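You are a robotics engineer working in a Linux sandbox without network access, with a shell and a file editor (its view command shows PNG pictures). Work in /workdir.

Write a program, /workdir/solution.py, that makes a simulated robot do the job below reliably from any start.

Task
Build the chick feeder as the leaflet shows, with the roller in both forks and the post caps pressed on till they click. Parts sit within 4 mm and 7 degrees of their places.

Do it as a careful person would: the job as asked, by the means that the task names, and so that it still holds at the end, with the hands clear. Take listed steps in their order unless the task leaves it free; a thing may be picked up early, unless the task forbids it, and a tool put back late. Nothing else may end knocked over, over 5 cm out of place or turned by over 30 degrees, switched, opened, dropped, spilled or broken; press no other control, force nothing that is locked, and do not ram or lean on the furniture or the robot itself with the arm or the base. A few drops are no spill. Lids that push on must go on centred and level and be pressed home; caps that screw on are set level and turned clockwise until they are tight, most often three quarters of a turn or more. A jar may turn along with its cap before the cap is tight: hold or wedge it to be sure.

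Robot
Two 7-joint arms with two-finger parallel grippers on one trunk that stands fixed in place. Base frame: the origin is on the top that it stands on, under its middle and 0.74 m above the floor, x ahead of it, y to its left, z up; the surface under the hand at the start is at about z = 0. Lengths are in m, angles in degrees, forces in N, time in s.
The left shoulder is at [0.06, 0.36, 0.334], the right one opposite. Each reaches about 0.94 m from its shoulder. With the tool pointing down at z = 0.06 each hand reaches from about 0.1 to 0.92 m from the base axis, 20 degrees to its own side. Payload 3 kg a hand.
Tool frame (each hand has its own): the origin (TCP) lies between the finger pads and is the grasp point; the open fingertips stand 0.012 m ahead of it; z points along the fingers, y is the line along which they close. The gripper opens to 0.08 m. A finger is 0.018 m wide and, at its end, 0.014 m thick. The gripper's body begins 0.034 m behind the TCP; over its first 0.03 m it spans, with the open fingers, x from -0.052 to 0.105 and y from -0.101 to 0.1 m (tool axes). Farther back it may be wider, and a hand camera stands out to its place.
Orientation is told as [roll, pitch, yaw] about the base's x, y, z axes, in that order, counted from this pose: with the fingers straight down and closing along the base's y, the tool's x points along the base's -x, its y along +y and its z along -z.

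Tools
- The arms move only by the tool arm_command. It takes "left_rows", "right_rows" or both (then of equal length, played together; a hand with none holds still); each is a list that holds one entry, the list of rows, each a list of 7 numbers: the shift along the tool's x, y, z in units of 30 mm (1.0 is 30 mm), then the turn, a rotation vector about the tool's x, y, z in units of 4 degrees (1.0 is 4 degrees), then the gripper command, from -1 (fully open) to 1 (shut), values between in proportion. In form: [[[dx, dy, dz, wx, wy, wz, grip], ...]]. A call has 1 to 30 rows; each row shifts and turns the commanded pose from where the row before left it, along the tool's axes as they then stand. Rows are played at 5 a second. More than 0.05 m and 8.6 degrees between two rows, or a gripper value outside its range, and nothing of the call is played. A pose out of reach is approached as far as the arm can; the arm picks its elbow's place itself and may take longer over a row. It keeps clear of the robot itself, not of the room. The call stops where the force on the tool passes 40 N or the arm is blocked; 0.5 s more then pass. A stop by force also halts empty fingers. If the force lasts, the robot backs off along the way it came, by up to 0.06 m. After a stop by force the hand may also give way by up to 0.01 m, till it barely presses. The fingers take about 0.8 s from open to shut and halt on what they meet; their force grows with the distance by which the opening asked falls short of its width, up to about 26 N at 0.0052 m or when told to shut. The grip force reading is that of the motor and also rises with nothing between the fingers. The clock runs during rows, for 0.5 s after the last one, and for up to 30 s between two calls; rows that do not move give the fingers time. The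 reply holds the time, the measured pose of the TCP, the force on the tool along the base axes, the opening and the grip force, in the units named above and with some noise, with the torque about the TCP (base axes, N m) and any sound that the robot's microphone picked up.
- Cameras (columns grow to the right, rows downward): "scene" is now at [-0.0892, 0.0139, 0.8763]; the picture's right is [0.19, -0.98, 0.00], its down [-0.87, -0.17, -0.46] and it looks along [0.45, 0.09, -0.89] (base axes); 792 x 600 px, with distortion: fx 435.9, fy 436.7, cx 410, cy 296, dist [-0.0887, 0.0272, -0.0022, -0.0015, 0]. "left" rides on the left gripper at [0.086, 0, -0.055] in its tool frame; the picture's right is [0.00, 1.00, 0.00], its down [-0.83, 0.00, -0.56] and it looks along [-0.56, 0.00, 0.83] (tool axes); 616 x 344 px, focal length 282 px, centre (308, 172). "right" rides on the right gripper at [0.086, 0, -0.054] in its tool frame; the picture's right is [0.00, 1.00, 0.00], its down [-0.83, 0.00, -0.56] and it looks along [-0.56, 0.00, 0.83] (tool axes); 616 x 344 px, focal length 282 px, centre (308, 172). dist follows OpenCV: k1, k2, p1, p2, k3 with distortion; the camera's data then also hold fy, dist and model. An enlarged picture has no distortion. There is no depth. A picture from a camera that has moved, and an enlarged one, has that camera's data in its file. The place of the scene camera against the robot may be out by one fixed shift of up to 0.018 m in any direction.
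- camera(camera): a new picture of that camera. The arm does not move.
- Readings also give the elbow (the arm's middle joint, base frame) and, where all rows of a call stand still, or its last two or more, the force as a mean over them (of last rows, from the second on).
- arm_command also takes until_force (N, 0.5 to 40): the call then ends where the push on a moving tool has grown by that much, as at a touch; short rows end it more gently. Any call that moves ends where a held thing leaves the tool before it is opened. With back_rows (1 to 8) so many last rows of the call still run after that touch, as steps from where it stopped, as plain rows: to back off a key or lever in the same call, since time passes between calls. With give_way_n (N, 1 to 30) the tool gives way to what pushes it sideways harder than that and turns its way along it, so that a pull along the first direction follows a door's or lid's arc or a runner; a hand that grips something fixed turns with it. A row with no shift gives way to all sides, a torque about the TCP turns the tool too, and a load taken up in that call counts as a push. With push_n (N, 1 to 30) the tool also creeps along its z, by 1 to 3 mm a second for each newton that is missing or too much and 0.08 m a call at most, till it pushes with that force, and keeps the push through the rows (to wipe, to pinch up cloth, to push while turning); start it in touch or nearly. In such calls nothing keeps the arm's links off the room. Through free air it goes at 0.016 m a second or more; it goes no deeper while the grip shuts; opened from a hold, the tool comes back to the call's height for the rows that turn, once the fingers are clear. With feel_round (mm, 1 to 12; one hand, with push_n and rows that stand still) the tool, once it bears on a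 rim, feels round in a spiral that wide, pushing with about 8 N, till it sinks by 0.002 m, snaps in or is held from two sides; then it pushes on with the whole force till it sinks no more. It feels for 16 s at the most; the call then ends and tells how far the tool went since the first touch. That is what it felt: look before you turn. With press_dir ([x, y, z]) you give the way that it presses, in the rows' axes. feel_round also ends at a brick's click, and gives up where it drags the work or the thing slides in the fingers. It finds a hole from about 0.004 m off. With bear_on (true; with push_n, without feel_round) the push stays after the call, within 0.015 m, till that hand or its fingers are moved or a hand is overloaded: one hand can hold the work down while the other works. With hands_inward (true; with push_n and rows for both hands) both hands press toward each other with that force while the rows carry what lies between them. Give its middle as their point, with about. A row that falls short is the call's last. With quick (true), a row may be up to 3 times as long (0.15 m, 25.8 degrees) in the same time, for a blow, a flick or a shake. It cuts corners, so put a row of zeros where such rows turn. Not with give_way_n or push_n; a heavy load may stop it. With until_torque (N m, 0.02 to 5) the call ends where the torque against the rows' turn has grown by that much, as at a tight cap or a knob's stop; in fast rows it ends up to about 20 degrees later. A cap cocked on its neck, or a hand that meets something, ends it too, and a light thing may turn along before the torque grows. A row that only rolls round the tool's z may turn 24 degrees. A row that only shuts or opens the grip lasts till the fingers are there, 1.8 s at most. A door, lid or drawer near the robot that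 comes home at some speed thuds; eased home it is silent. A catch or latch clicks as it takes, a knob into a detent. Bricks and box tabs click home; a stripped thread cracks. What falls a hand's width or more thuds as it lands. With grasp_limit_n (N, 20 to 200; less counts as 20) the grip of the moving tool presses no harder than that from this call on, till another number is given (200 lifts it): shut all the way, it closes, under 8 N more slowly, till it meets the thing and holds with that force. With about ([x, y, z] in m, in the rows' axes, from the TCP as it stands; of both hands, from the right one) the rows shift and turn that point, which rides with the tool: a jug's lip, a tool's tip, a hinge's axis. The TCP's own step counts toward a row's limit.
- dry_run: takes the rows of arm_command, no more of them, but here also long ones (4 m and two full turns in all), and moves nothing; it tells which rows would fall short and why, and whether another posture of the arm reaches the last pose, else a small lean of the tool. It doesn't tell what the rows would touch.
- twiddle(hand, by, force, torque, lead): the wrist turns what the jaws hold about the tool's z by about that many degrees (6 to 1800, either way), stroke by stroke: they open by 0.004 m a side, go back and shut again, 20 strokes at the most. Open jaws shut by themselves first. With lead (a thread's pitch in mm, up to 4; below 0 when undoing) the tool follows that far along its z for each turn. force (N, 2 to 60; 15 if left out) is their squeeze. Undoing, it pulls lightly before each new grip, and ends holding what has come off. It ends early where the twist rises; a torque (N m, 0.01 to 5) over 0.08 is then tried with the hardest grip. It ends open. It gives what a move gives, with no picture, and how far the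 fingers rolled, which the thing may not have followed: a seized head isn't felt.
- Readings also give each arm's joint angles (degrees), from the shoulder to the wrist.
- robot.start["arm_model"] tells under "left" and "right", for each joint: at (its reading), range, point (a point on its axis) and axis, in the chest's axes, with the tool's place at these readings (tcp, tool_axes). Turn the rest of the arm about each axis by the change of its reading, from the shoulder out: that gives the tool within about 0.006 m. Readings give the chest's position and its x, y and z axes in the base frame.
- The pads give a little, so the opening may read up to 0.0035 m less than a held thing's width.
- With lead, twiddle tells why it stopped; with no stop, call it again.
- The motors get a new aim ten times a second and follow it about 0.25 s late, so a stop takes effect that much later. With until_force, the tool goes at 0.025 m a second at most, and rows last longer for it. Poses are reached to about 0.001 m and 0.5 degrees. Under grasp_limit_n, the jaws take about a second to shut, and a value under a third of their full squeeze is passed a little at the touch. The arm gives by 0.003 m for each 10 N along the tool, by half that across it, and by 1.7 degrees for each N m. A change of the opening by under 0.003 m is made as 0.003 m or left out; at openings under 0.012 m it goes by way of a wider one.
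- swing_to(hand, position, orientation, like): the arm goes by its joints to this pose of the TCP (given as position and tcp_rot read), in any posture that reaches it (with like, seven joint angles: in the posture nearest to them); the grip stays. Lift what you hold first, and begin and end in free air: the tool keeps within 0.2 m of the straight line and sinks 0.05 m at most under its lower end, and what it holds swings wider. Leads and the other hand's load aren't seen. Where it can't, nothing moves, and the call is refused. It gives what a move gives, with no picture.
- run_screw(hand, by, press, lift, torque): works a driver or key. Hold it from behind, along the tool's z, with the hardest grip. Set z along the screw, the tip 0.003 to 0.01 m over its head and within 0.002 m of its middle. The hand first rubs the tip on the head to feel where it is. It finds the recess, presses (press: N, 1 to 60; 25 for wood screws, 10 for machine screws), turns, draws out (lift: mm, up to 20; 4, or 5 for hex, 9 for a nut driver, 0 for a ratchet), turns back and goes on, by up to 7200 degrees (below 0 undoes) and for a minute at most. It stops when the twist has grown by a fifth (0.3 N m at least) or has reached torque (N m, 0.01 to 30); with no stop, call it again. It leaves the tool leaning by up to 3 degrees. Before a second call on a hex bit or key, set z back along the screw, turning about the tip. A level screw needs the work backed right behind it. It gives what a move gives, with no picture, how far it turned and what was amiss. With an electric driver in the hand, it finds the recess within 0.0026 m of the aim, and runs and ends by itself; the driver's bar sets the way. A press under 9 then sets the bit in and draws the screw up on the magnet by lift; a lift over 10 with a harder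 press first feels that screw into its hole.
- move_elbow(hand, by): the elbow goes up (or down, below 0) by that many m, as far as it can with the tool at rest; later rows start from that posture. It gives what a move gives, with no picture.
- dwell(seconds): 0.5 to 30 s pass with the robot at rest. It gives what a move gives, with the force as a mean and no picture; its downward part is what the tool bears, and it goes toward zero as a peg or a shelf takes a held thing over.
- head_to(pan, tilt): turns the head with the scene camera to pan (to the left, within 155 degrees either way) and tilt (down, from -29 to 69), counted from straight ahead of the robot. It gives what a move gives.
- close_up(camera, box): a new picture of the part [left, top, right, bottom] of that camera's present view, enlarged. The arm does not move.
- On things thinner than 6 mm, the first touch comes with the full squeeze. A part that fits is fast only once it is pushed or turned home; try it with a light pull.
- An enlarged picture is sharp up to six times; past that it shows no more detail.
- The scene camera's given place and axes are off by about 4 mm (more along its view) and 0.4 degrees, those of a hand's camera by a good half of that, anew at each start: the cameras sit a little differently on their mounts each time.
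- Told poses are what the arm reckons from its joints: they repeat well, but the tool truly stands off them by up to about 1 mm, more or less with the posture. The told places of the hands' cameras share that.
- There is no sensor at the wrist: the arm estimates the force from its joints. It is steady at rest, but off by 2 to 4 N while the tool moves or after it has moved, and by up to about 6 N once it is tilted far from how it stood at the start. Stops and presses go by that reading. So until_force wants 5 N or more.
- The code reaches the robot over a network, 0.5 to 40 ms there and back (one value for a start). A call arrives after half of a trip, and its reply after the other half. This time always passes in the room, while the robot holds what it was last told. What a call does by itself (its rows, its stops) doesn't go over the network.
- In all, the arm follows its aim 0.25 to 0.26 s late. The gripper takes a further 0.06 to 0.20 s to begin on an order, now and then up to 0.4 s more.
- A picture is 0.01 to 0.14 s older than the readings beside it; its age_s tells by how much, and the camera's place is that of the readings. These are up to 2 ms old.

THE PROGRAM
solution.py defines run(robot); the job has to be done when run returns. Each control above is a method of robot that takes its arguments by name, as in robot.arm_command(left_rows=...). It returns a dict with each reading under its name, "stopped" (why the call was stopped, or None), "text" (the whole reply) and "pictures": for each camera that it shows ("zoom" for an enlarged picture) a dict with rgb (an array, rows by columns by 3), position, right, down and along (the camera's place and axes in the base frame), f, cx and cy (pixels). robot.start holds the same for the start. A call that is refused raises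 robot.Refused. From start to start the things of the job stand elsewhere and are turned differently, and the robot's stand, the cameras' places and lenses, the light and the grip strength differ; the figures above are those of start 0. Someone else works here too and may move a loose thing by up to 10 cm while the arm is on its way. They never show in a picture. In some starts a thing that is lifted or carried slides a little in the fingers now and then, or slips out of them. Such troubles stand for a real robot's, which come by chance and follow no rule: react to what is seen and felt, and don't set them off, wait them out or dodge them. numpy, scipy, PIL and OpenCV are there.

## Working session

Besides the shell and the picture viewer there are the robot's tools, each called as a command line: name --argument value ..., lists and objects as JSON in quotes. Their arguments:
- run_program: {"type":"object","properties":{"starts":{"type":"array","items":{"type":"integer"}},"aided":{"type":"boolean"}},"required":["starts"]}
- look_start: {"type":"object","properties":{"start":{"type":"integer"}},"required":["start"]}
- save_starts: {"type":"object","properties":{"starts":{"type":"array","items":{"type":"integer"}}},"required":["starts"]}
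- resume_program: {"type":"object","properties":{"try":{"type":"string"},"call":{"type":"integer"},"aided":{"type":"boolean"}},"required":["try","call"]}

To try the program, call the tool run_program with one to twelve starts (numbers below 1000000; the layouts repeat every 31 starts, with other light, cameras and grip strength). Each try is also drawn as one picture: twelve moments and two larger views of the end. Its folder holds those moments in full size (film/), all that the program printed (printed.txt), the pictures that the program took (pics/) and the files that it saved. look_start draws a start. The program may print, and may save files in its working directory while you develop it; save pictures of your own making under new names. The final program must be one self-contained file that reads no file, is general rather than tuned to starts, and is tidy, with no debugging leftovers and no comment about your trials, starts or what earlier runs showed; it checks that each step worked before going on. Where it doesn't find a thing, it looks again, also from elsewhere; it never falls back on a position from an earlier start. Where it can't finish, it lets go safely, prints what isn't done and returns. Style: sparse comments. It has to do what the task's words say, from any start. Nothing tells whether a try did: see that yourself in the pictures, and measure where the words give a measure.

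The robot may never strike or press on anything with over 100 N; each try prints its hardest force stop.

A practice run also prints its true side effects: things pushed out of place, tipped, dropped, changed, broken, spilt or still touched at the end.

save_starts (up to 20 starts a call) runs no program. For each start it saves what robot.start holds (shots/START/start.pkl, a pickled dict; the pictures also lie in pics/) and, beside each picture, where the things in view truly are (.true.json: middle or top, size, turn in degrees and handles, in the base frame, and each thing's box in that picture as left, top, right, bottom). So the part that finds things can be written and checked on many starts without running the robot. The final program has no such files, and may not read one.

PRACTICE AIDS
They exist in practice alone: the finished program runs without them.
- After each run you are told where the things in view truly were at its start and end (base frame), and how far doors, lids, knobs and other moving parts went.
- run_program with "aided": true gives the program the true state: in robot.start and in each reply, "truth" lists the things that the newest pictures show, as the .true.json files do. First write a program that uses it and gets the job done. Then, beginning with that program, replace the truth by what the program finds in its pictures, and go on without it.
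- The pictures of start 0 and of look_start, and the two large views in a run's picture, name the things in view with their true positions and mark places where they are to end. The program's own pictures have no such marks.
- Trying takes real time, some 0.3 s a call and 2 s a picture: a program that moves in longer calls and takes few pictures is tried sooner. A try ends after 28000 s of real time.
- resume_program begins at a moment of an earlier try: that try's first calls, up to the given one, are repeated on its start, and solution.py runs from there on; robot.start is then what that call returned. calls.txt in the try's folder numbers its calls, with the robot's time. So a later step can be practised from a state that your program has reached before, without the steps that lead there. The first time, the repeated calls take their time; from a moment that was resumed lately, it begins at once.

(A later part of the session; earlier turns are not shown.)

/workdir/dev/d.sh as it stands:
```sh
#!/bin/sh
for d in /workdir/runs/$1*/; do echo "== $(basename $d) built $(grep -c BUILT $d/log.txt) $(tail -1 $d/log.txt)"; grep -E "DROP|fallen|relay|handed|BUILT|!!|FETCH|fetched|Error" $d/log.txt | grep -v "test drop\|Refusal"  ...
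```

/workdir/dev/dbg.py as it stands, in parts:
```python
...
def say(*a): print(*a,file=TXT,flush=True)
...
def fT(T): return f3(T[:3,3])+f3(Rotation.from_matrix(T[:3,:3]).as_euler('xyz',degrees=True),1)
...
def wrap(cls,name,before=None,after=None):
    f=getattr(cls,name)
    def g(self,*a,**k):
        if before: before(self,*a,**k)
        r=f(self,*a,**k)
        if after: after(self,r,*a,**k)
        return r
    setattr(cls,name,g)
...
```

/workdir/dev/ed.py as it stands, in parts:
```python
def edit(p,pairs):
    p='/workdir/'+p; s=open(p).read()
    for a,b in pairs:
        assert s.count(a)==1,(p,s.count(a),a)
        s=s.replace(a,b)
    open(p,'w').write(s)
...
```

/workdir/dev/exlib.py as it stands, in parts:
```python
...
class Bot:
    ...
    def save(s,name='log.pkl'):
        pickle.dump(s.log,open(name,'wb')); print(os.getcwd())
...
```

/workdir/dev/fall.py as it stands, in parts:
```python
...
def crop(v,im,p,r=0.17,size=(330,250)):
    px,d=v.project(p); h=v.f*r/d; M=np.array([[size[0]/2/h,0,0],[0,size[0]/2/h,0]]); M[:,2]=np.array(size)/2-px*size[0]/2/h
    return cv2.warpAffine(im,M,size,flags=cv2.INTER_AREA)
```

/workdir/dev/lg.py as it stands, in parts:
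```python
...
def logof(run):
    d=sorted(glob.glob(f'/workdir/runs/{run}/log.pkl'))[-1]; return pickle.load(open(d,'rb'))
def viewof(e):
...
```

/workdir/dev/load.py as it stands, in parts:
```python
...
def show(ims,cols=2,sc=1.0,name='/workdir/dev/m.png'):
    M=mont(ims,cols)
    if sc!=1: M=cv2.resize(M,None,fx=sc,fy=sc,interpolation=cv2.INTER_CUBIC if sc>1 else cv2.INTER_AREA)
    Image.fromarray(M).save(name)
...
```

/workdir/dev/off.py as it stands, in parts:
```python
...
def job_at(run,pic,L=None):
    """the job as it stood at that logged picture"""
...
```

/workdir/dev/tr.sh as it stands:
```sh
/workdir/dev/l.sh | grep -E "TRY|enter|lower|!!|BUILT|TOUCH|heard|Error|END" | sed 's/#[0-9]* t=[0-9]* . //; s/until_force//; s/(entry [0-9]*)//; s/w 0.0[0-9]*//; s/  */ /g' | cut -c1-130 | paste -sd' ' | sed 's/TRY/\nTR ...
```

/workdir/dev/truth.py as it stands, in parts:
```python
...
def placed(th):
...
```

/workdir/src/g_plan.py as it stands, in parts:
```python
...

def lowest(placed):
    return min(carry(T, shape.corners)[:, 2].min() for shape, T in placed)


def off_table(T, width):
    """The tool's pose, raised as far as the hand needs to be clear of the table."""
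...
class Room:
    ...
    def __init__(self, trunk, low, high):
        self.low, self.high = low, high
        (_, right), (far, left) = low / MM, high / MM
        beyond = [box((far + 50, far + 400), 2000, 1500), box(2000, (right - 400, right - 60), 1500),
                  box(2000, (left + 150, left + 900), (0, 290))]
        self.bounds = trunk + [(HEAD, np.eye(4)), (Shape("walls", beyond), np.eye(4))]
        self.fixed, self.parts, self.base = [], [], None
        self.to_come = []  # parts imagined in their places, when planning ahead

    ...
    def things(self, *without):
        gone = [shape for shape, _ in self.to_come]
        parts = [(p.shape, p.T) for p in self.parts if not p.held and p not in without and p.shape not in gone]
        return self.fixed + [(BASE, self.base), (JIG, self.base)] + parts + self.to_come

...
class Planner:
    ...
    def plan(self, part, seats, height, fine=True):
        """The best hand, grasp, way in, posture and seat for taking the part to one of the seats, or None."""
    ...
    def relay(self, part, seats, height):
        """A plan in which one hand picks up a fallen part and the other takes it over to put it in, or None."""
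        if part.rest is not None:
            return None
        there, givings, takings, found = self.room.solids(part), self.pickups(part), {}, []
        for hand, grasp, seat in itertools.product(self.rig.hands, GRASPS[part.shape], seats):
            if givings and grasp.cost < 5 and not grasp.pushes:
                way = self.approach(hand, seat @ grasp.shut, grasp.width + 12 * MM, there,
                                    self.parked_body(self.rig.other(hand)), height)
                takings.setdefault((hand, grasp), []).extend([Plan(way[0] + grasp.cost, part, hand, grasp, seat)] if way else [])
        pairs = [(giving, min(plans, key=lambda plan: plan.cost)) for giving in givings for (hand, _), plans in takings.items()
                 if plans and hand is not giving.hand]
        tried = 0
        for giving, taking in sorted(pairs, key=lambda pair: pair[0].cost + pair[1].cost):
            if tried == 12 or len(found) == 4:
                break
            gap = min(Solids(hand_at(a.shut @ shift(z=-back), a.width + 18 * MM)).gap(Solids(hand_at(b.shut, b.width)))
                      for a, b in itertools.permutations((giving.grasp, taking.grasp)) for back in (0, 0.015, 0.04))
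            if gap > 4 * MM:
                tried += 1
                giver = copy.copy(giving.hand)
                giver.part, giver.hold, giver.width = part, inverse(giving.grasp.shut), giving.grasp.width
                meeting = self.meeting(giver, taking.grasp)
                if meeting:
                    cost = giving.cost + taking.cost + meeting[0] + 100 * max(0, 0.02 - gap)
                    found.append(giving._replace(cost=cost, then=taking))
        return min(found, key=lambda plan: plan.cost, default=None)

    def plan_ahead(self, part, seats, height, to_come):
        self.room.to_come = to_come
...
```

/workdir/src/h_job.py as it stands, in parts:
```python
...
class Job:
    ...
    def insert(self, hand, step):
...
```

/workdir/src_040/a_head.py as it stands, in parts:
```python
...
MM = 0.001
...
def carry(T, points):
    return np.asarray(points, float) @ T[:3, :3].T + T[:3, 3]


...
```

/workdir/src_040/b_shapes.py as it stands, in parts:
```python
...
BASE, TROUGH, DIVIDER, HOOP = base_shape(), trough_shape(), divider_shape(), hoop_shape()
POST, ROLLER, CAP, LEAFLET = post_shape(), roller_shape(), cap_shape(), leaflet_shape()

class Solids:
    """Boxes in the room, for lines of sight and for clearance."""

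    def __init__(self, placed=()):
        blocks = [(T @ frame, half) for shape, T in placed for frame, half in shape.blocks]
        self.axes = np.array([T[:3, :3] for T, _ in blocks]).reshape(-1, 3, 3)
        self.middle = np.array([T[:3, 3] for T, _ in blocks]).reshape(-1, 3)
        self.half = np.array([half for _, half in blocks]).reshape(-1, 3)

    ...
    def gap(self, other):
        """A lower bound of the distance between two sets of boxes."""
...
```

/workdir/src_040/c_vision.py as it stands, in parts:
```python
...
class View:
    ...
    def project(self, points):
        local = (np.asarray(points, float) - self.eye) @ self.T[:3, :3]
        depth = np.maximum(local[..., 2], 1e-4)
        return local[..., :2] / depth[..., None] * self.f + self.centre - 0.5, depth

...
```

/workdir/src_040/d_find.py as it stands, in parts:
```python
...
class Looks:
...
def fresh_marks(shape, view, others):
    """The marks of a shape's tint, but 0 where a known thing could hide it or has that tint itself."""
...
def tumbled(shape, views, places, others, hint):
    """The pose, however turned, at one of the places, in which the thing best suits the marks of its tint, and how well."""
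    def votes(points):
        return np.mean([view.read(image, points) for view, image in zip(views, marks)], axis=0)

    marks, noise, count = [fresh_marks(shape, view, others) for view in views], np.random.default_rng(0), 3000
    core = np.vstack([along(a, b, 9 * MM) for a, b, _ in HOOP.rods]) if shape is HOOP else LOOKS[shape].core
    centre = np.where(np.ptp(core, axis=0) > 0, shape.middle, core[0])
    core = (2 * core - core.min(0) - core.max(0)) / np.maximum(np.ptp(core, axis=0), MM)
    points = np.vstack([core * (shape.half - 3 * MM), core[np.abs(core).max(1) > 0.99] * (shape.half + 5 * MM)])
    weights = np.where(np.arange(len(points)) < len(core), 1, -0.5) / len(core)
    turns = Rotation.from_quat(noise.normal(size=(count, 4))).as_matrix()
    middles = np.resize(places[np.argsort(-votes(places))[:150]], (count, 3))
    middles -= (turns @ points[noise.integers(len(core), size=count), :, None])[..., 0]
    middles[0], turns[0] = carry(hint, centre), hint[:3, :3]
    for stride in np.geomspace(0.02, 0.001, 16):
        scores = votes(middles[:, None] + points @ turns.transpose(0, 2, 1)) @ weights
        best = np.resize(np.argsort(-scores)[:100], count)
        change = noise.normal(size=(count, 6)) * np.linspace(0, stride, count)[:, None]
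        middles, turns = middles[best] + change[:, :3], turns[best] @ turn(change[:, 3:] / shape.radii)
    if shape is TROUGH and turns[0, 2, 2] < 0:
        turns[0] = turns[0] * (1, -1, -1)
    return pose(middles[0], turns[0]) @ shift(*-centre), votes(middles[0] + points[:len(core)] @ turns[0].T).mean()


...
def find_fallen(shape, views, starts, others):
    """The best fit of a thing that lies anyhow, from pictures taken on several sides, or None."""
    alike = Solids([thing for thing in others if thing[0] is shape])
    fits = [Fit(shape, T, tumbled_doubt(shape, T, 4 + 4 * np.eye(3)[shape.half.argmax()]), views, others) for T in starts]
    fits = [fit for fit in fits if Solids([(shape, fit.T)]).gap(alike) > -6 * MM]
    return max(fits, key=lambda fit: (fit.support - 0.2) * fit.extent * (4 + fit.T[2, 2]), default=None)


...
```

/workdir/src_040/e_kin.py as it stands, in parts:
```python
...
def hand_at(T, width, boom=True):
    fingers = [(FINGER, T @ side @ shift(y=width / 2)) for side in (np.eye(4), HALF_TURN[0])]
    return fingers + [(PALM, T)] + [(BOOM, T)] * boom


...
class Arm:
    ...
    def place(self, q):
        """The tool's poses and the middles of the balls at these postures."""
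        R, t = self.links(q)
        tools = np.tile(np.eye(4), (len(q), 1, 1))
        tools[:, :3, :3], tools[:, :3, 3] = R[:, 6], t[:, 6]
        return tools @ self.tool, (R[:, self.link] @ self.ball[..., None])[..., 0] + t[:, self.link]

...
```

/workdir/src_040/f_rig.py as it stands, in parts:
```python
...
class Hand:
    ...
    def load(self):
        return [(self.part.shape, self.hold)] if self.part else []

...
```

```bash
cd /workdir; python3 - <<'E'
import sys; sys.path.insert(0,'/workdir/dev')
from ed import *
edit('src/g_plan.py',[('''        return min(found, key=lambda plan: plan.cost, default=None)

    def plan_ahead''','''        return min((plan for plan in found if plan.cost < 12), key=lambda plan: plan.cost, default=None)

    def plan_ahead''')])
E
for r in 104 108; do grep -n -B9 -A6 "stopped on its way" runs/039_start$r/log.txt | cut -c1-230 | head -24; echo; done
```

```text
179-  fallen divider pic 144 views 4 0.66 [0.66 0.69 0.64 0.66] [546.5 -69.0 6.2][24.2 -74.5 57.3] err[-1.3 0.2 1.2] tilt 75 cpu 2.0
180-  RETRIEVE hoop pic 145 [671.7 -160.4 -7.0][11.2 82.6 -177.1] None
181-  tumbled 2 0.58 [661.7 -167.0 -30.6][24.6 65.9 -167.0] err[-4.6 -5.5 -16.8] tilt 90
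182-  tumbled 3 0.59 [629.3 -105.1 4.4][-103.1 -84.6 -175.3] err[-0.7 -1.5 -0.6] tilt 90
183-  tumbled 3 0.59 [628.5 -105.2 5.2][-113.4 -84.5 -164.1] err[-0.8 -1.8 -0.6] tilt 90
184-  tumbled 4 0.58 [629.5 -105.3 5.2][-102.1 -84.8 -177.0] err[-1.0 -1.7 0.3] tilt 90
185-  fallen hoop pic 147 views 4 0.55 [0.58 0.54 0.57 0.53] [629.2 -102.2 5.8][140.7 -89.0 -59.5] err[-1.1 1.3 1.2] tilt 90 cpu 1.5
186-  #385 t=600 swing l {} [758.9 -15.5 741.5] F [-1.1, -1.3, 2.5] w 0.0  ['posture off 9: [20.5, 35.9, 4.6, 33.0, 38.2, 55.4, -24.9] vs [ 24.  35.  -5.  34.  46.  56. -27.]']
187-  #386 t=602 swing l {} [768.6 -92.3 602.6] F [-2.2, 1.6, 1.9] w 0.0 stopped (left hand): the force on the tool passed its limit at 42 N (the readings are from after the ['stops so far: 1, the hardest at 42 N', 'posture off 90
188:  !! Trouble the left arm was stopped on its way
189-  #387 t=604 swing l {} [449.1 359.8 599.6] F [-1.6, 0.5, 1.9] w 0.0  ['stops so far: 1, the hardest at 42 N']
190-  RETRIEVE cap pic 155 [160.2 -244.7 0.1][-0.1 -0.0 -10.9] None
191-  #395 t=615 swing l {} [268.2 -180.1 239.5] F [-0.7, 0.0, 1.0] w 0.0  ['stops so far: 1, the hardest at 42 N']
192-  tumbled 2 0.98 [325.9 -315.7 1.3][-30.8 57.7 -40.7] err[-1.1 -0.5 -3.6] tilt 0
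193-  #397 t=622 swing l {} [498.4 -184.2 201.8] F [-1.4, 1.7, 1.3] w 0.0  ['stops so far: 1, the hardest at 42 N']
194-  #398 t=624 swing l {} [392.1 -373.6 217.8] F [-0.5, 0.8, 0.3] w 0.0  ['stops so far: 1, the hardest at 42 N']

127-  tumbled 4 0.27 [438.9 -365.4 23.5][-104.6 -69.2 97.2] err[-23.6 34.0 -32.8] tilt 3
128-  fallen hoop pic 111 views 4 0.29 [0.33 0.39 0.06 0.15] [448.7 -351.5 16.4][-92.4 52.6 87.8] err[-14.3 42.7 -36.8] tilt 3 cpu 1.1
129-  tumbled 5 0.23 [637.9 -166.2 -19.8][-28.7 -61.7 89.0] err[85.2 13.1 -2.9] tilt 90
130-  fallen hoop pic 112 views 5 0.36 [0.69 0.59 0.01 0.43 0.19] [640.6 -159.2 -28.3][-47.8 39.7 -176.3] err[93.4 20.0 -6.5] tilt 90 cpu 1.3
131-  tumbled 6 0.25 [780.4 -338.3 -82.1][2.7 13.4 -122.0] err[243.6 -130.5 -38.4] tilt 90
132-  fallen hoop pic 113 views 6 0.13 [0.00 0.17 0.00 0.24 0.04 0.13] [773.2 -351.7 12.6][173.0 -8.8 85.3] err[250.7 -128.9 -37.5] tilt 90 cpu 1.4
133-  tumbled 7 0.25 [776.4 -282.4 -39.4][-76.4 -5.2 174.8] err[244.2 -113.0 -31.1] tilt 90
134-  fallen hoop pic 114 views 7 0.16 [0.00 0.11 0.01 0.21 0.08 0.23 0.15] [779.1 -369.3 -17.6][177.3 -75.7 91.5] err[251.2 -106.8 -32.5] tilt 90 cpu 1.7
135-  #295 t=478 swing r {} [742.8 -322.4 329.2] F [0.8, 0.1, 1.2] w 0.0002 stopped (right hand): the force on the tool passed its limit at 40 N (the readings are from after th ['stops so far: 1, the hardest at 40 N', 'posture off
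136:  !! Trouble the right arm was stopped on its way
137-  #296 t=480 swing r {} [450.2 -359.9 600.1] F [1.4, -1.1, -0.5] w 0.0  ['stops so far: 1, the hardest at 40 N']
138-  RETRIEVE hoop pic 122 [415.2 -478.1 3.4][-0.0 3.6 -90.2] None
139-  #304 t=486 swing r {} [335.2 -487.4 242.8] F [1.6, -0.7, 2.0] w 0.0  ['stops so far: 1, the hardest at 40 N']
140-  tumbled 2 0.49 [516.0 -163.6 12.7][67.1 19.2 -19.3] err[-21.8 8.6 27.3] tilt 90
141-  #306 t=491 swing r {} [560.0 -271.4 244.5] F [0.2, -1.6, -0.9] w 0.0  ['stops so far: 1, the hardest at 40 N']
142-  tumbled 3 0.29 [509.0 -161.4 23.1][66.1 20.0 -21.3] err[-29.8 11.3 38.4] tilt 90
```

```bash
cd /workdir; grep -E "^  #(38[3-7]) " runs/039_start104/log.txt | cut -c1-420; grep -E "^  #(29[2-6]) " runs/039_start108/log.txt | cut -c1-420; grep -E "^ *(38[4-6])\b" runs/039_start104/calls.txt | cut -c1-300;  grep -E "^ *(29[3-5])\b" runs/039_start108/calls.txt | cut -c1-300; python3 - <<'E'
import pickle,glob,numpy as np
from PIL import Image
for r in (104,108):
    st=pickle.load(open(sorted(glob.glob(f'runs/039_start{r}/state_*.pkl'))[0],'rb')); print(st['low'],st['high'])
import os; print(os.listdir('runs/039_start108/film'))
fs=sorted(glob.glob('runs/039_start108/film/*')); ims=[Image.open(f).convert('RGB') for f in (fs[0],fs[-1])]
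im=Image.new('RGB',(1000,380))
for i,a in enumerate(ims): a.thumbnail((500,380)); im.paste(a,(500*i,0))
im.save('dev/m.png')
E
```

```text
  #385 t=600 swing l {} [758.9 -15.5 741.5] F [-1.1, -1.3, 2.5] w 0.0  ['posture off 9: [20.5, 35.9, 4.6, 33.0, 38.2, 55.4, -24.9] vs [ 24.  35.  -5.  34.  46.  56. -27.]']
  #386 t=602 swing l {} [768.6 -92.3 602.6] F [-2.2, 1.6, 1.9] w 0.0 stopped (left hand): the force on the tool passed its limit at 42 N (the readings are from after the ['stops so far: 1, the hardest at 42 N', 'posture off 90: [26.2, 43.0, 4.9, 35.0, 26.7, 57.1, -57.9] vs [  42.   62.    3.   41.   -1.   64. -148.]']
  #387 t=604 swing l {} [449.1 359.8 599.6] F [-1.6, 0.5, 1.9] w 0.0  ['stops so far: 1, the hardest at 42 N']
  #295 t=478 swing r {} [742.8 -322.4 329.2] F [0.8, 0.1, 1.2] w 0.0002 stopped (right hand): the force on the tool passed its limit at 40 N (the readings are from after th ['stops so far: 1, the hardest at 40 N', 'posture off 70: [46.4, 40.2, -62.6, 83.1, 41.3, 79.9, 84.7] vs [ 22.  33. -34.  86.  24.  73.  15.]']
  #296 t=480 swing r {} [450.2 -359.9 600.1] F [1.4, -1.1, -0.5] w 0.0  ['stops so far: 1, the hardest at 40 N']
384 592.0 s camera
385 599.8 s swing_to
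386 601.7 s swing_to
293 471.9 s camera
294 476.4 s swing_to
295 477.8 s swing_to
[-0.07653131 -0.66481201] [0.83077774 0.64862429]
[-0.08329863 -0.76501985] [0.81918474 0.53981376]
['11_879s.png', '02_90s.png', '03_119s.png', '04_172s.png', '00_0s.png', '06_303s.png', '05_227s.png', '10_778s.png', '01_52s.png', '09_694s.png', '07_416s.png', '08_593s.png']
```

View /workdir/dev/m.png

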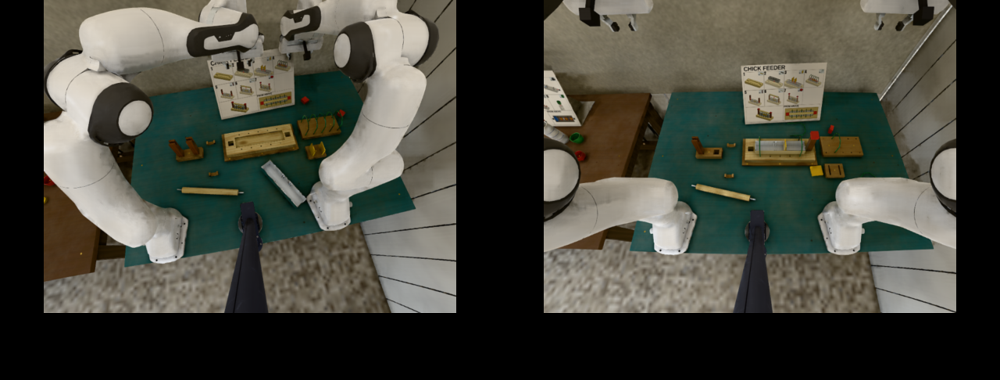

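```bash
cd /workdir/dev; cat > t60.py <<'E'
from off import *
for run,pic,hn,stop,goal in (('039_start104',147,'left',[26.2, 43.0, 4.9, 35.0, 26.7, 57.1, -57.9],[42,62,3,41,-1,64,-148]),('039_start108',114,'right',[46.4, 40.2, -62.6, 83.1, 41.3, 79.9, 84.7],[22,33,-34,86,24,73,15])):
    j=job_at(run,pic); h=next(h for h in j.rig.hands if h.name==hn); stop=np.array(stop); goal=np.array(goal)
    print(run,j.room.high,[fmt(T) for s,T in j.room.fixed if s is LEAFLET])
    for f in (-0.3,-.15,0,0.1,0.2,0.3,0.45,0.6,0.8,1):
        q=stop+(goal-stop)*f; T,b=h.arm.place(q[None]); c=np.vstack([carry(P,s.corners) for s,P in hand_at(T[0],0.0)])
        print('  %.2f'%f,np.round(T[0][:3,3],3),'hand far',np.round(c[c[:,0].argmax()],3),'arm',np.round((b[0][:,0]+h.arm.radius).max(),3),'leaflet gap %.3f'%Solids(hand_at(T[0],0.0)).gap(Solids(j.room.fixed)))
E
python3 t60.py 2>/dev/null; python3 - <<'E'
import pickle,glob,numpy as np
H=[pickle.load(open(sorted(glob.glob(d+'/state_*.pkl'))[0],'rb')) for d in sorted(glob.glob('/workdir/runs/03[48]_*'))]
print(np.round([(*s['high'],s['low'][1],s['base'][0,3]) for s in H],3).tolist())
E
```

```text
039_start104 [0.831 0.649] ['[592.82  20.72   1.17] [-0.1  28.69  3.04]']
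  -0.30 [ 0.763 -0.032  0.718] hand far [0.838 0.047 0.736] arm 0.72 leaflet gap 0.060
  -0.15 [ 0.768 -0.063  0.66 ] hand far [ 0.848 -0.002  0.704] arm 0.733 leaflet gap 0.060
  0.00 [ 0.768 -0.093  0.602] hand far [ 0.851 -0.027  0.634] arm 0.742 leaflet gap 0.060
  0.10 [ 0.766 -0.112  0.563] hand far [ 0.852 -0.061  0.61 ] arm 0.745 leaflet gap 0.060
  0.20 [ 0.761 -0.129  0.524] hand far [ 0.849 -0.096  0.583] arm 0.747 leaflet gap 0.060
  0.30 [ 0.755 -0.146  0.485] hand far [ 0.841 -0.133  0.553] arm 0.746 leaflet gap 0.060
  0.45 [ 0.743 -0.168  0.427] hand far [ 0.82  -0.186  0.503] arm 0.742 leaflet gap 0.060
  0.60 [ 0.727 -0.187  0.369] hand far [ 0.817 -0.119  0.414] arm 0.734 leaflet gap 0.060
  0.80 [ 0.701 -0.207  0.294] hand far [ 0.802 -0.185  0.357] arm 0.717 leaflet gap 0.042
  1.00 [ 0.67  -0.221  0.222] hand far [ 0.774 -0.216  0.286] arm 0.694 leaflet gap 0.021
039_start108 [0.819 0.54 ] ['[ 577.04 -142.73    0.38] [-0.29 29.02  3.49]']
  -0.30 [ 0.743 -0.288  0.364] hand far [ 0.843 -0.325  0.431] arm 0.784 leaflet gap 0.060
  -0.15 [ 0.744 -0.306  0.346] hand far [ 0.849 -0.325  0.412] arm 0.79 leaflet gap 0.060
  0.00 [ 0.743 -0.323  0.33 ] hand far [ 0.851 -0.322  0.394] arm 0.795 leaflet gap 0.051
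  0.10 [ 0.743 -0.333  0.32 ] hand far [ 0.85  -0.324  0.428] arm 0.798 leaflet gap 0.041
  0.20 [ 0.742 -0.342  0.31 ] hand far [ 0.848 -0.384  0.412] arm 0.801 leaflet gap 0.032
  0.30 [ 0.741 -0.351  0.302] hand far [ 0.851 -0.38   0.404] arm 0.803 leaflet gap 0.025
  0.45 [ 0.739 -0.363  0.291] hand far [ 0.853 -0.372  0.393] arm 0.805 leaflet gap 0.015
  0.60 [ 0.738 -0.373  0.282] hand far [ 0.851 -0.363  0.385] arm 0.806 leaflet gap 0.017
  0.80 [ 0.736 -0.385  0.274] hand far [ 0.841 -0.349  0.378] arm 0.807 leaflet gap 0.026
  1.00 [ 0.735 -0.396  0.268] hand far [ 0.825 -0.336  0.376] arm 0.807 leaflet gap 0.031
[[0.757, 0.617, -0.703, 0.335], [0.764, 0.65, -0.655, 0.335], [0.817, 0.745, -0.57, 0.385], [0.816, 0.685, -0.626, 0.385], [0.836, 0.745, -0.574, 0.385], [0.818, 0.649, -0.657, 0.385], [0.81, 0.746, -0.565, 0.384], [0.829, 0.437, -0.87, 0.385], [0.823, 0.855, -0.458, 0.385], [0.84, 0.545, -0.774, 0.385], [0.769, 0.588, -0.725, 0.335], [0.833, 0.758, -0.56, 0.385], [0.815, 0.798, -0.506, 0.385], [0.823, 0.761, -0.556, 0.385], [0.826, 0.709, -0.612, 0.384], [0.814, 0.738, -0.571, 0.385], [0.83, 0.649, -0.665, 0.385], [0.817, 0.735, -0.573, 0.385], [0.834, 0.443, -0.866, 0.385], [0.817, 0.839, -0.457, 0.385], [0.819, 0.54, -0.765, 0.386], [0.769, 0.604, -0.714, 0.335], [0.816, 0.658, -0.65, 0.385], [0.819, 0.842, -0.456, 0.385]]
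```

```bash
cd /workdir/dev; cat > t61.py <<'E'
from off import *
ims=[]
for run in ('038_start107','038_start108','038_start109','038_start100'):
    L=logof(run); j=job_at(run,12,L); v=viewof(L[0]); im=np.ascontiguousarray(np.uint8(np.clip(v.rgb,0,255)))
    r=j.room.low[1]; far=j.room.high[0]; print(run,j.room.low,j.room.high,j.room.base[:2,3])
    for dy,c in ((0,(255,0,0)),(-0.06,(0,0,255))):
        for a,b in (((far-dy,r+dy,0),(far-dy,r+dy,.6)),((far-dy,r+dy,0),(far-dy,r+dy,-.74)),((0,r+dy,-.74),(far-dy,r+dy,-.74))):
            p=v.project(np.linspace(a,b,30))[0]; cv2.polylines(im,[np.int32(p)],False,c,1)
    ims.append(im[:420,430:])
show(ims,4,0.8)
E
python3 t61.py 2>/dev/null
```

```text
038_start107 [-0.079 -0.457] [0.817 0.839] [0.385 0.19 ]
038_start108 [-0.083 -0.765] [0.819 0.54 ] [ 0.385 -0.11 ]
038_start109 [-0.14  -0.714] [0.769 0.604] [ 0.335 -0.06 ]
038_start100 [-0.09  -0.506] [0.815 0.798] [0.385 0.14 ]
```

View /workdir/dev/m.png

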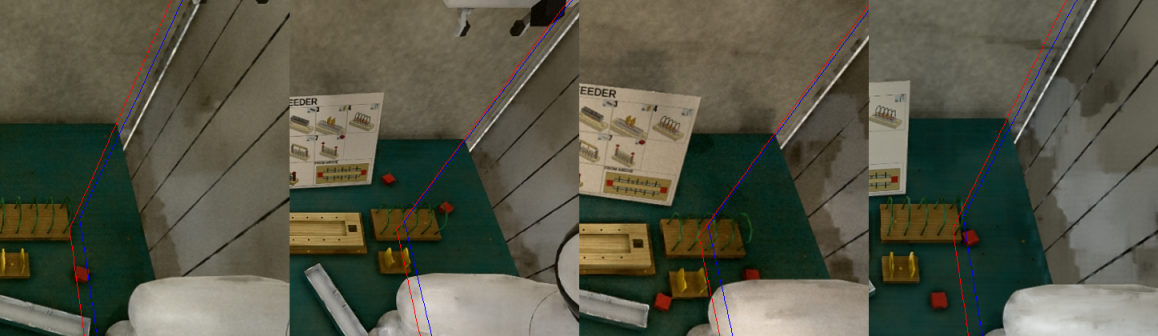

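```bash
cd /workdir; sed -i 's/box((far + 50, far + 400), 2000, 1500)/box((far + 10, far + 400), 2000, 1500)/' src/g_plan.py; grep -n -E "RETRIEVE hoop|fallen hoop|DROP" runs/039_start108/log.txt | cut -c1-170 | head -20; cd dev; cat t52.py; cat > t62.py <<'E'
from fall import *
run=sys.argv[1]; L=logof(run); ims=[]; p=np.array(eval(sys.argv[2]))
for i in map(int,sys.argv[3:]):
    j=job_at(run,i,L); v=viewof(L[i]); m=fresh_marks(HOOP,v,j.room.things()); im=np.uint8(np.clip(v.rgb*1.5,0,255))
    ims+=[crop(v,im,p,0.1,(260,200)),crop(v,np.uint8(np.dstack([m*120+128]*3)),p,0.1,(260,200))]
show(ims[::2]+ims[1::2],len(ims)//2,0.9)
E
python3 t62.py 039_start108 "(.57,-.165,0)" 109 110 111 112 122 2>/dev/null
```

```text
39:  DROP divider 0.11 [295.5 -331.6 91.7][-0.1 0.2 89.4]
81:  DROP hoop 0.48 [408.1 -276.1 113.0][0.5 -1.8 90.2]
83:  RETRIEVE hoop pic 81 [415.7 -346.2 3.2][-0.0 -3.2 90.1] None
88:  fallen hoop pic 83 views 4 0.56 [0.70 0.40 0.53 0.59] [525.8 -167.5 4.2][98.6 -89.2 -4.3] err[0.3 0.7 1.1] tilt 90 cpu 1.9
121:  DROP hoop 0.62 [416.6 -477.3 126.2][-0.0 3.6 -90.2]
124:  RETRIEVE hoop pic 109 [415.2 -478.1 3.4][-0.0 3.6 -90.2] None
128:  fallen hoop pic 111 views 4 0.29 [0.33 0.39 0.06 0.15] [448.7 -351.5 16.4][-92.4 52.6 87.8] err[-14.3 42.7 -36.8] tilt 3 cpu 1.1
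130:  fallen hoop pic 112 views 5 0.36 [0.69 0.59 0.01 0.43 0.19] [640.6 -159.2 -28.3][-47.8 39.7 -176.3] err[93.4 20.0 -6.5] tilt 90 cpu 1.3
132:  fallen hoop pic 113 views 6 0.13 [0.00 0.17 0.00 0.24 0.04 0.13] [773.2 -351.7 12.6][173.0 -8.8 85.3] err[250.7 -128.9 -37.5] tilt 90 cpu 1.4
134:  fallen hoop pic 114 views 7 0.16 [0.00 0.11 0.01 0.21 0.08 0.23 0.15] [779.1 -369.3 -17.6][177.3 -75.7 91.5] err[251.2 -106.8 -32.5] tilt 90 cpu 1.7
138:  RETRIEVE hoop pic 122 [415.2 -478.1 3.4][-0.0 3.6 -90.2] None
145:  fallen hoop pic 124 views 4 0.25 [0.15 0.54 0.04 0.35] [425.7 -388.4 -66.8][-22.1 39.0 78.3] err[-1.3 36.7 -84.3] tilt 3 cpu 1.2
147:  fallen hoop pic 124 views 4 0.23 [0.15 0.47 0.04 0.28] [425.8 -388.3 -66.6][-22.0 39.2 78.6] err[-1.2 36.9 -84.1] tilt 3 cpu 1.2
149:  fallen hoop pic 124 views 4 0.23 [0.15 0.47 0.04 0.28] [425.8 -388.3 -66.6][-22.0 39.2 78.6] err[-1.2 36.9 -84.1] tilt 3 cpu 1.1
151:  fallen hoop pic 124 views 4 0.23 [0.15 0.47 0.04 0.28] [425.8 -388.3 -66.6][-22.0 39.2 78.6] err[-1.2 36.9 -84.1] tilt 3 cpu 1.1
153:  fallen hoop pic 124 views 4 0.23 [0.15 0.47 0.04 0.28] [425.8 -388.3 -66.6][-22.0 39.2 78.6] err[-1.2 36.9 -84.1] tilt 3 cpu 1.0
167:  RETRIEVE hoop pic 128 [525.8 -167.5 2.4][98.6 -90.0 -4.3] None
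175:  fallen hoop pic 130 views 4 0.63 [0.69 0.65 0.56 0.63] [525.8 -167.1 3.7][64.5 -89.6 29.6] err[0.2 1.1 0.9] tilt 90 cpu 1.8
180:  fallen hoop pic 131 views 5 0.64 [0.71 0.66 0.59 0.60 0.61] [525.7 -167.0 3.9][76.7 -89.5 17.5] err[0.2 1.1 1.0] tilt 90 cpu 2.4
274:  DROP cap 0.78 [432.0 -301.7 190.7][-0.2 2.1 -100.6]
from fall import *
import time
for run in sys.argv[1:]:
    for c in cases(run,int(os.environ.get('MOST',9))):
        shape,views,others,j=c['shape'],c['views'],c['others'],c['job']; t=time.time()
        if os.environ.get('SH') and shape.name not in os.environ['SH']: continue
        sc=[(c['last'],0)]
        for k in range(2,len(views)+1): sc.append(tumbled(shape,views[:k],c['places'],others,sc[-1][0]))
        sc.pop(0)
        f=find_fallen(shape,views,[c['last'],*rolled_over(shape,sc[-1][0])],others); print(run,shape.name,['%.2f %.0f'%(s,np.linalg.norm(carry(T,shape.middle)-c['truth']['centre'])*1000) for T,s in sc],'%.2f'%f.support,np.round(f.supports,2),err(c,f.T),'%.1fs'%(time.time()-t))
        if os.environ.get('NOPLAN'): continue
        part=Part(shape,f.T,None); j.room.parts.append(part); step=next(s for s in j.steps if s.shape is shape and not s.part); t=time.time()
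        for h in j.rig.hands: h.T,h.q=h.park; h.part=None
        def show_(pl): return '%s %.1f %s'%(pl.hand.name,pl.cost,fmt(pl.grasp.T@POINTING_DOWN))
        pl=j.planner.plan(part,j.seats(step),step.hover) or j.planner.relay(part,j.seats(step),step.hover)
        print('    ',pl and show_(pl),pl and pl.then and show_(pl.then),'%.1fs'%(time.time()-t))
```

View /workdir/dev/m.png

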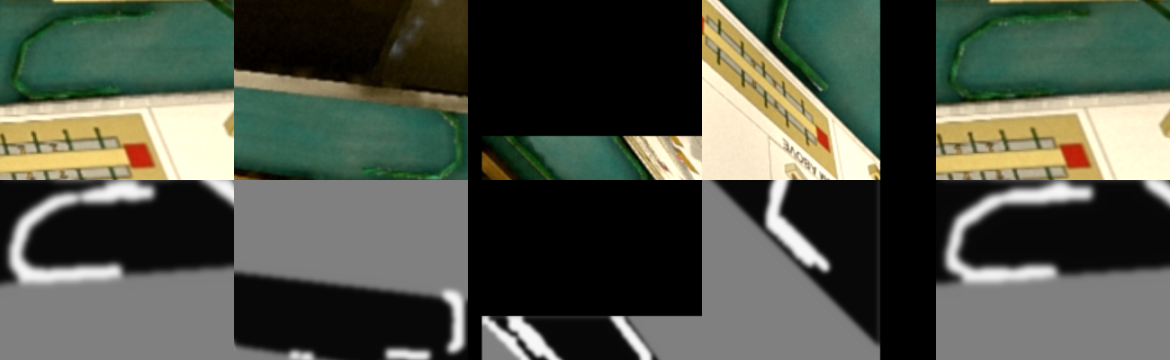

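```bash
cd /workdir; python3 - <<'E'
import sys; sys.path.insert(0,'/workdir/dev')
from ed import *
edit('src/d_find.py',[('''        scores = votes(middles[:, None] + points @ turns.transpose(0, 2, 1)) @ weights
''','''        placed = middles[:, None] + points @ turns.transpose(0, 2, 1)
        scores = votes(placed) @ weights + 10 * np.minimum(placed[:, :len(core), 2].min(1), 0)
'''),
('''    fits = [fit for fit in fits if Solids([(shape, fit.T)]).gap(alike) > -6 * MM]''',
'''    fits = [fit for fit in fits if min(Solids([(shape, fit.T)]).gap(alike), lowest([(shape, fit.T)])) > -6 * MM]''')])
edit('src/g_plan.py',[('''def lowest(placed):
    return min(carry(T, shape.corners)[:, 2].min() for shape, T in placed)


''','')])
edit('src/b_shapes.py',[('''class Solids:''','''def lowest(placed):
    return min(carry(T, shape.corners)[:, 2].min() for shape, T in placed)


class Solids:''')])
E
echo 'DROP_COUNT={"trough":1,"divider":1,"hoop":1,"post":1,"cap":1}; KEEP=(0,1,3,8,11)' > /tmp/dc.py; cat >> dev/dbg.py <<'E'
wrap(Planner,'rescue',lambda *a:STATE.update(cpu=time.process_time()),lambda p,r,*a:say('  rescue',r and '%.1f'%r.cost,r and fT(r.seat),'cpu %.1f'%(time.process_time()-STATE['cpu'])))
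E
sed -i 's/relay|handed/relay|rescue|handed/' dev/d.sh; dev/build.sh dev/dbg.py dev/xd.py /tmp/dc.py dev/xs2.py
```

```text
(no output)
```

run_program --starts '[112,113,114,115,116,117]' --aided true

```text
start 112: the program ran to its end; ended at 940 s after 622 calls; force stops 0; side effects: none; picture: runs/041_start112/film.png
truly, at the start (base frame, m): feed trough middle [0.176, 0.002, 0.02], turned 100.0 degrees; wire hoop middle [0.415, -0.249, 0.052], turned -90.0 degrees; wire hoop middle [0.415, -0.293, 0.052], turned -90.0 degrees; wire hoop middle [0.415, -0.337, 0.052], turned -90.0 degrees; wire hoop middle [0.415, -0.381, 0.052], turned -90.0 degrees; wire hoop middle [0.415, -0.425, 0.052], turned -90.0 degrees; trough divider middle [0.28, -0.25, 0.033], turned -90.0 degrees; forked post middle [0.375, 0.38, 0.076], turned -90.0 degrees; trough divider middle [0.28, -0.3, 0.033], turned -90.0 degrees; forked post middle [0.375, 0.305, 0.076], turned -90.0 degrees; guard roller middle [0.528, 0.249, 0.013], turned 89.0 degrees; post cap middle [0.32, -0.354, 0.009], turned -5.0 degrees; post cap middle [0.316, -0.455, 0.009], turned -134.0 degrees; leaflet middle [0.643, -0.14, 0.133], turned -91.0 degrees; feeder base middle [0.385, -0.01, 0.019], turned -90.0 degrees
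truly, at the end (base frame, m): feed trough middle [0.385, -0.01, 0.051], turned 90.0 degrees; wire hoop middle [0.385, -0.105, 0.064], turned -90.0 degrees; wire hoop middle [0.415, -0.293, 0.052], turned -90.0 degrees; wire hoop middle [0.415, -0.337, 0.052], turned -90.0 degrees; wire hoop middle [0.415, -0.381, 0.052], turned -90.0 degrees; wire hoop middle [0.415, -0.425, 0.052], turned -90.0 degrees; trough divider middle [0.384, -0.034, 0.063], turned 90.0 degrees; forked post middle [0.375, 0.38, 0.076], turned -90.0 degrees; trough divider middle [0.28, -0.3, 0.033], turned -90.0 degrees; forked post middle [0.386, -0.154, 0.087], turned -90.0 degrees; guard roller middle [0.528, 0.249, 0.013], turned 89.0 degrees; post cap middle [0.32, -0.354, 0.009], turned -5.0 degrees; post cap middle [0.311, -0.445, 0.009], turned -106.0 degrees
solution.py:2212: UserWarning: Gimbal lock detected. Setting third angle to zero since it is not possible to uniquely determine all angles.
  wrap(Job,'pick',lambda j,pl:(tag('pick '+pl.part.shape.name),say('#%d t=%.0f PICK'%(j.rig.robot.n,j.rig.robot.t),plan_text(pl))),lambda j,r,pl:say('  held',f3([pl.hand.width]),'hold vs nominal',fd(inverse(pl.grasp.shut),pl.hand.hold)))
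Not done: divider, hoop, hoop, hoop, hoop, post, roller, cap, cap.

start 113: the program ran to its end; ended at 640 s after 368 calls; force stops 0; side effects: none; picture: runs/041_start113/film.png
truly, at the start (base frame, m): feed trough middle [0.134, 0.087, 0.02], turned 104.0 degrees; wire hoop middle [0.415, -0.15, 0.052], turned -90.0 degrees; wire hoop middle [0.415, -0.194, 0.052], turned -90.0 degrees; wire hoop middle [0.415, -0.238, 0.052], turned -90.0 degrees; wire hoop middle [0.415, -0.282, 0.052], turned -90.0 degrees; wire hoop middle [0.415, -0.326, 0.052], turned -90.0 degrees; trough divider middle [0.28, -0.15, 0.033], turned -90.0 degrees; forked post middle [0.375, 0.48, 0.076], turned -90.0 degrees; trough divider middle [0.28, -0.2, 0.033], turned -90.0 degrees; forked post middle [0.375, 0.405, 0.076], turned -90.0 degrees; guard roller middle [0.34, 0.335, 0.017], turned 0.0 degrees; post cap middle [0.236, -0.021, 0.009], turned 57.0 degrees; post cap middle [0.31, -0.278, 0.009], turned 20.0 degrees; leaflet middle [0.615, 0.076, 0.133], turned -99.0 degrees; feeder base middle [0.385, 0.09, 0.019], turned -90.0 degrees
truly, at the end (base frame, m): feed trough middle [0.384, 0.091, 0.051], turned 90.0 degrees; wire hoop middle [0.498, -0.059, 0.032], turned 169.0 degrees; wire hoop middle [0.415, -0.194, 0.052], turned -90.0 degrees; wire hoop middle [0.415, -0.238, 0.052], turned -90.0 degrees; wire hoop middle [0.415, -0.282, 0.052], turned -90.0 degrees; wire hoop middle [0.415, -0.326, 0.052], turned -90.0 degrees; trough divider middle [0.352, -0.039, 0.067], turned -91.0 degrees; forked post middle [0.375, 0.48, 0.076], turned -90.0 degrees; trough divider middle [0.385, 0.067, 0.063], turned -90.0 degrees; forked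 post middle [0.375, 0.405, 0.076], turned -90.0 degrees; guard roller middle [0.34, 0.335, 0.017], turned 0.0 degrees; post cap middle [0.232, -0.032, 0.009], turned 49.0 degrees; post cap middle [0.31, -0.278, 0.009], turned 20.0 degrees
Stopped: the hoop cannot be brought to its place.
While clearing the hands: the hoop cannot be brought to its place.
Not done: divider, hoop, hoop, hoop, hoop, hoop, post, post, roller, cap, cap.

start 114: the program ran to its end; ended at 750 s after 514 calls; force stops 0; side effects: none; picture: runs/041_start114/film.png
truly, at the start (base frame, m): feed trough middle [0.171, 0.153, 0.02], turned -112.0 degrees; wire hoop middle [0.415, -0.15, 0.052], turned -90.0 degrees; wire hoop middle [0.415, -0.194, 0.052], turned -90.0 degrees; wire hoop middle [0.415, -0.238, 0.052], turned -90.0 degrees; wire hoop middle [0.415, -0.282, 0.052], turned -90.0 degrees; wire hoop middle [0.415, -0.326, 0.052], turned -90.0 degrees; trough divider middle [0.28, -0.15, 0.033], turned -90.0 degrees; forked post middle [0.375, 0.48, 0.076], turned -90.0 degrees; trough divider middle [0.28, -0.2, 0.033], turned -90.0 degrees; forked post middle [0.375, 0.405, 0.076], turned -90.0 degrees; guard roller middle [0.34, 0.335, 0.017], turned 0.0 degrees; post cap middle [0.357, -0.426, 0.009], turned -149.0 degrees; post cap middle [0.216, -0.024, 0.009], turned -155.0 degrees; leaflet middle [0.617, 0.003, 0.133], turned -78.0 degrees; feeder base middle [0.385, 0.09, 0.019], turned -90.0 degrees
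truly, at the end (base frame, m): feed trough middle [0.385, 0.09, 0.051], turned -90.0 degrees; wire hoop middle [0.415, -0.15, 0.052], turned -90.0 degrees; wire hoop middle [0.385, -0.006, 0.064], turned -90.0 degrees; wire hoop middle [0.415, -0.238, 0.052], turned -90.0 degrees; wire hoop middle [0.415, -0.282, 0.052], turned -90.0 degrees; wire hoop middle [0.415, -0.326, 0.052], turned -90.0 degrees; trough divider middle [0.336, -0.137, 0.011], turned 180.0 degrees; forked post middle [0.385, -0.053, 0.087], turned -180.0 degrees; trough divider middle [0.385, 0.067, 0.063], turned -90.0 degrees; forked post middle [0.375, 0.405, 0.076], turned -90.0 degrees; guard roller middle [0.34, 0.335, 0.017], turned 0.0 degrees; post cap middle [0.386, -0.052, 0.16], turned -90.0 degrees; post cap middle [0.221, -0.031, 0.017], turned -18.0 degrees
A cap sits on its post, but no click was heard.
Not done: divider, hoop, hoop, hoop, hoop, post, roller, cap.

start 115: the program ran to its end; ended at 397 s after 259 calls; force stops 0; side effects: none; picture: runs/041_start115/film.png
truly, at the start (base frame, m): feed trough middle [0.237, 0.162, 0.02], turned 104.0 degrees; wire hoop middle [0.415, -0.049, 0.052], turned -90.0 degrees; wire hoop middle [0.415, -0.093, 0.052], turned -90.0 degrees; wire hoop middle [0.415, -0.137, 0.052], turned -90.0 degrees; wire hoop middle [0.415, -0.181, 0.052], turned -90.0 degrees; wire hoop middle [0.415, -0.225, 0.052], turned -90.0 degrees; trough divider middle [0.28, -0.05, 0.033], turned -90.0 degrees; forked post middle [0.375, 0.58, 0.076], turned -90.0 degrees; trough divider middle [0.28, -0.1, 0.033], turned -90.0 degrees; forked post middle [0.375, 0.505, 0.076], turned -90.0 degrees; guard roller middle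 [0.34, 0.435, 0.017], turned 0.0 degrees; post cap middle [0.064, 0.056, 0.009], turned -2.0 degrees; post cap middle [0.181, 0.0, 0.009], turned 102.0 degrees; leaflet middle [0.665, 0.287, 0.133], turned -89.0 degrees; feeder base middle [0.385, 0.19, 0.019], turned -90.0 degrees
truly, at the end (base frame, m): feed trough middle [0.384, 0.191, 0.051], turned -90.0 degrees; wire hoop middle [0.417, 0.016, 0.025], turned 83.0 degrees; wire hoop middle [0.415, -0.095, 0.052], turned -90.0 degrees; wire hoop middle [0.415, -0.137, 0.052], turned -90.0 degrees; wire hoop middle [0.415, -0.181, 0.052], turned -90.0 degrees; wire hoop middle [0.415, -0.225, 0.052], turned -90.0 degrees; trough divider middle [0.384, 0.166, 0.063], turned -90.0 degrees; forked post middle [0.375, 0.58, 0.076], turned -90.0 degrees; trough divider middle [0.28, -0.1, 0.033], turned -90.0 degrees; forked post middle [0.375, 0.505, 0.076], turned -90.0 degrees; guard roller middle [0.34, 0.435, 0.017], turned 0.0 degrees; post cap middle [0.064, 0.056, 0.009], turned -2.0 degrees; post cap middle [0.181, 0.0, 0.009], turned 102.0 degrees
Stopped: the hoop cannot be brought to its place.
While clearing the hands: the hoop cannot be brought to its place.
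Not done: divider, hoop, hoop, hoop, hoop, hoop, post, post, roller, cap, cap.

start 116: the program ran to its end; ended at 740 s after 478 calls; force stops 0; side effects: none; picture: runs/041_start116/film.png
truly, at the start (base frame, m): feed trough middle [0.149, 0.111, 0.02], turned -11.0 degrees; wire hoop middle [0.415, -0.15, 0.052], turned -90.0 degrees; wire hoop middle [0.415, -0.194, 0.052], turned -90.0 degrees; wire hoop middle [0.415, -0.238, 0.052], turned -90.0 degrees; wire hoop middle [0.415, -0.282, 0.052], turned -90.0 degrees; wire hoop middle [0.415, -0.326, 0.052], turned -90.0 degrees; trough divider middle [0.28, -0.15, 0.033], turned -90.0 degrees; forked post middle [0.375, 0.48, 0.076], turned -90.0 degrees; trough divider middle [0.28, -0.2, 0.033], turned -90.0 degrees; forked post middle [0.375, 0.405, 0.076], turned -90.0 degrees; guard roller middle [0.34, 0.335, 0.017], turned 0.0 degrees; post cap middle [0.233, -0.091, 0.009], turned 102.0 degrees; post cap middle [0.195, -0.223, 0.009], turned -144.0 degrees; leaflet middle [0.601, 0.012, 0.133], turned -83.0 degrees; feeder base middle [0.385, 0.09, 0.019], turned -90.0 degrees
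truly, at the end (base frame, m): feed trough middle [0.385, 0.091, 0.051], turned -90.0 degrees; wire hoop middle [0.385, -0.006, 0.064], turned 90.0 degrees; wire hoop middle [0.415, -0.194, 0.052], turned -90.0 degrees; wire hoop middle [0.415, -0.238, 0.052], turned -90.0 degrees; wire hoop middle [0.415, -0.282, 0.052], turned -90.0 degrees; wire hoop middle [0.415, -0.326, 0.052], turned -90.0 degrees; trough divider middle [0.306, -0.122, 0.015], turned -92.0 degrees; forked post middle [0.385, -0.053, 0.087], turned -90.0 degrees; trough divider middle [0.385, 0.067, 0.063], turned -90.0 degrees; forked post middle [0.375, 0.405, 0.076], turned -90.0 degrees; guard roller middle [0.34, 0.335, 0.017], turned 0.0 degrees; post cap middle [0.233, -0.091, 0.009], turned 102.0 degrees; post cap middle [0.122, -0.195, 0.009], turned -167.0 degrees
solution.py:2212: UserWarning: Gimbal lock detected. Setting third angle to zero since it is not possible to uniquely determine all angles.
  wrap(Job,'pick',lambda j,pl:(tag('pick '+pl.part.shape.name),say('#%d t=%.0f PICK'%(j.rig.robot.n,j.rig.robot.t),plan_text(pl))),lambda j,r,pl:say('  held',f3([pl.hand.width]),'hold vs nominal',fd(inverse(pl.grasp.shut),pl.hand.hold)))
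Not done: divider, hoop, hoop, hoop, hoop, post, roller, cap, cap.

start 117: the program ran to its end; ended at 1066 s after 702 calls; force stops 1, the hardest at 40 N; side effects: none; picture: runs/041_start117/film.png
truly, at the start (base frame, m): feed trough middle [0.176, 0.132, 0.02], turned 54.0 degrees; wire hoop middle [0.415, -0.15, 0.052], turned -90.0 degrees; wire hoop middle [0.415, -0.194, 0.052], turned -90.0 degrees; wire hoop middle [0.415, -0.238, 0.052], turned -90.0 degrees; wire hoop middle [0.415, -0.282, 0.052], turned -90.0 degrees; wire hoop middle [0.415, -0.326, 0.052], turned -90.0 degrees; trough divider middle [0.28, -0.15, 0.033], turned -90.0 degrees; forked post middle [0.375, 0.48, 0.076], turned -90.0 degrees; trough divider middle [0.28, -0.2, 0.033], turned -90.0 degrees; forked post middle [0.375, 0.405, 0.076], turned -90.0 degrees; guard roller middle [0.34, 0.335, 0.017], turned 0.0 degrees; post cap middle [0.139, -0.05, 0.009], turned -106.0 degrees; post cap middle [0.306, -0.356, 0.009], turned 144.0 degrees; leaflet middle [0.67, 0.016, 0.133], turned -81.0 degrees; feeder base middle [0.385, 0.09, 0.019], turned -90.0 degrees
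truly, at the end (base frame, m): feed trough middle [0.386, 0.091, 0.051], turned 90.0 degrees; wire hoop middle [0.386, -0.004, 0.064], turned 90.0 degrees; wire hoop middle [0.415, -0.194, 0.052], turned -90.0 degrees; wire hoop middle [0.415, -0.238, 0.052], turned -90.0 degrees; wire hoop middle [0.415, -0.282, 0.052], turned -90.0 degrees; wire hoop middle [0.415, -0.326, 0.052], turned -90.0 degrees; trough divider middle [0.324, -0.117, 0.017], turned -180.0 degrees; forked post middle [0.386, -0.052, 0.087], turned -180.0 degrees; trough divider middle [0.386, 0.067, 0.063], turned -90.0 degrees; forked post middle [0.375, 0.405, 0.076], turned -90.0 degrees; guard roller middle [0.34, 0.335, 0.017], turned 0.0 degrees; post cap middle [0.267, -0.093, 0.009], turned -153.0 degrees; post cap middle [0.306, -0.356, 0.009], turned 144.0 degrees
solution.py:2212: UserWarning: Gimbal lock detected. Setting third angle to zero since it is not possible to uniquely determine all angles.
  wrap(Job,'pick',lambda j,pl:(tag('pick '+pl.part.shape.name),say('#%d t=%.0f PICK'%(j.rig.robot.n,j.rig.robot.t),plan_text(pl))),lambda j,r,pl:say('  held',f3([pl.hand.width]),'hold vs nominal',fd(inverse(pl.grasp.shut),pl.hand.hold)))
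Not done: divider, hoop, hoop, hoop, hoop, post, roller, cap, cap.
```

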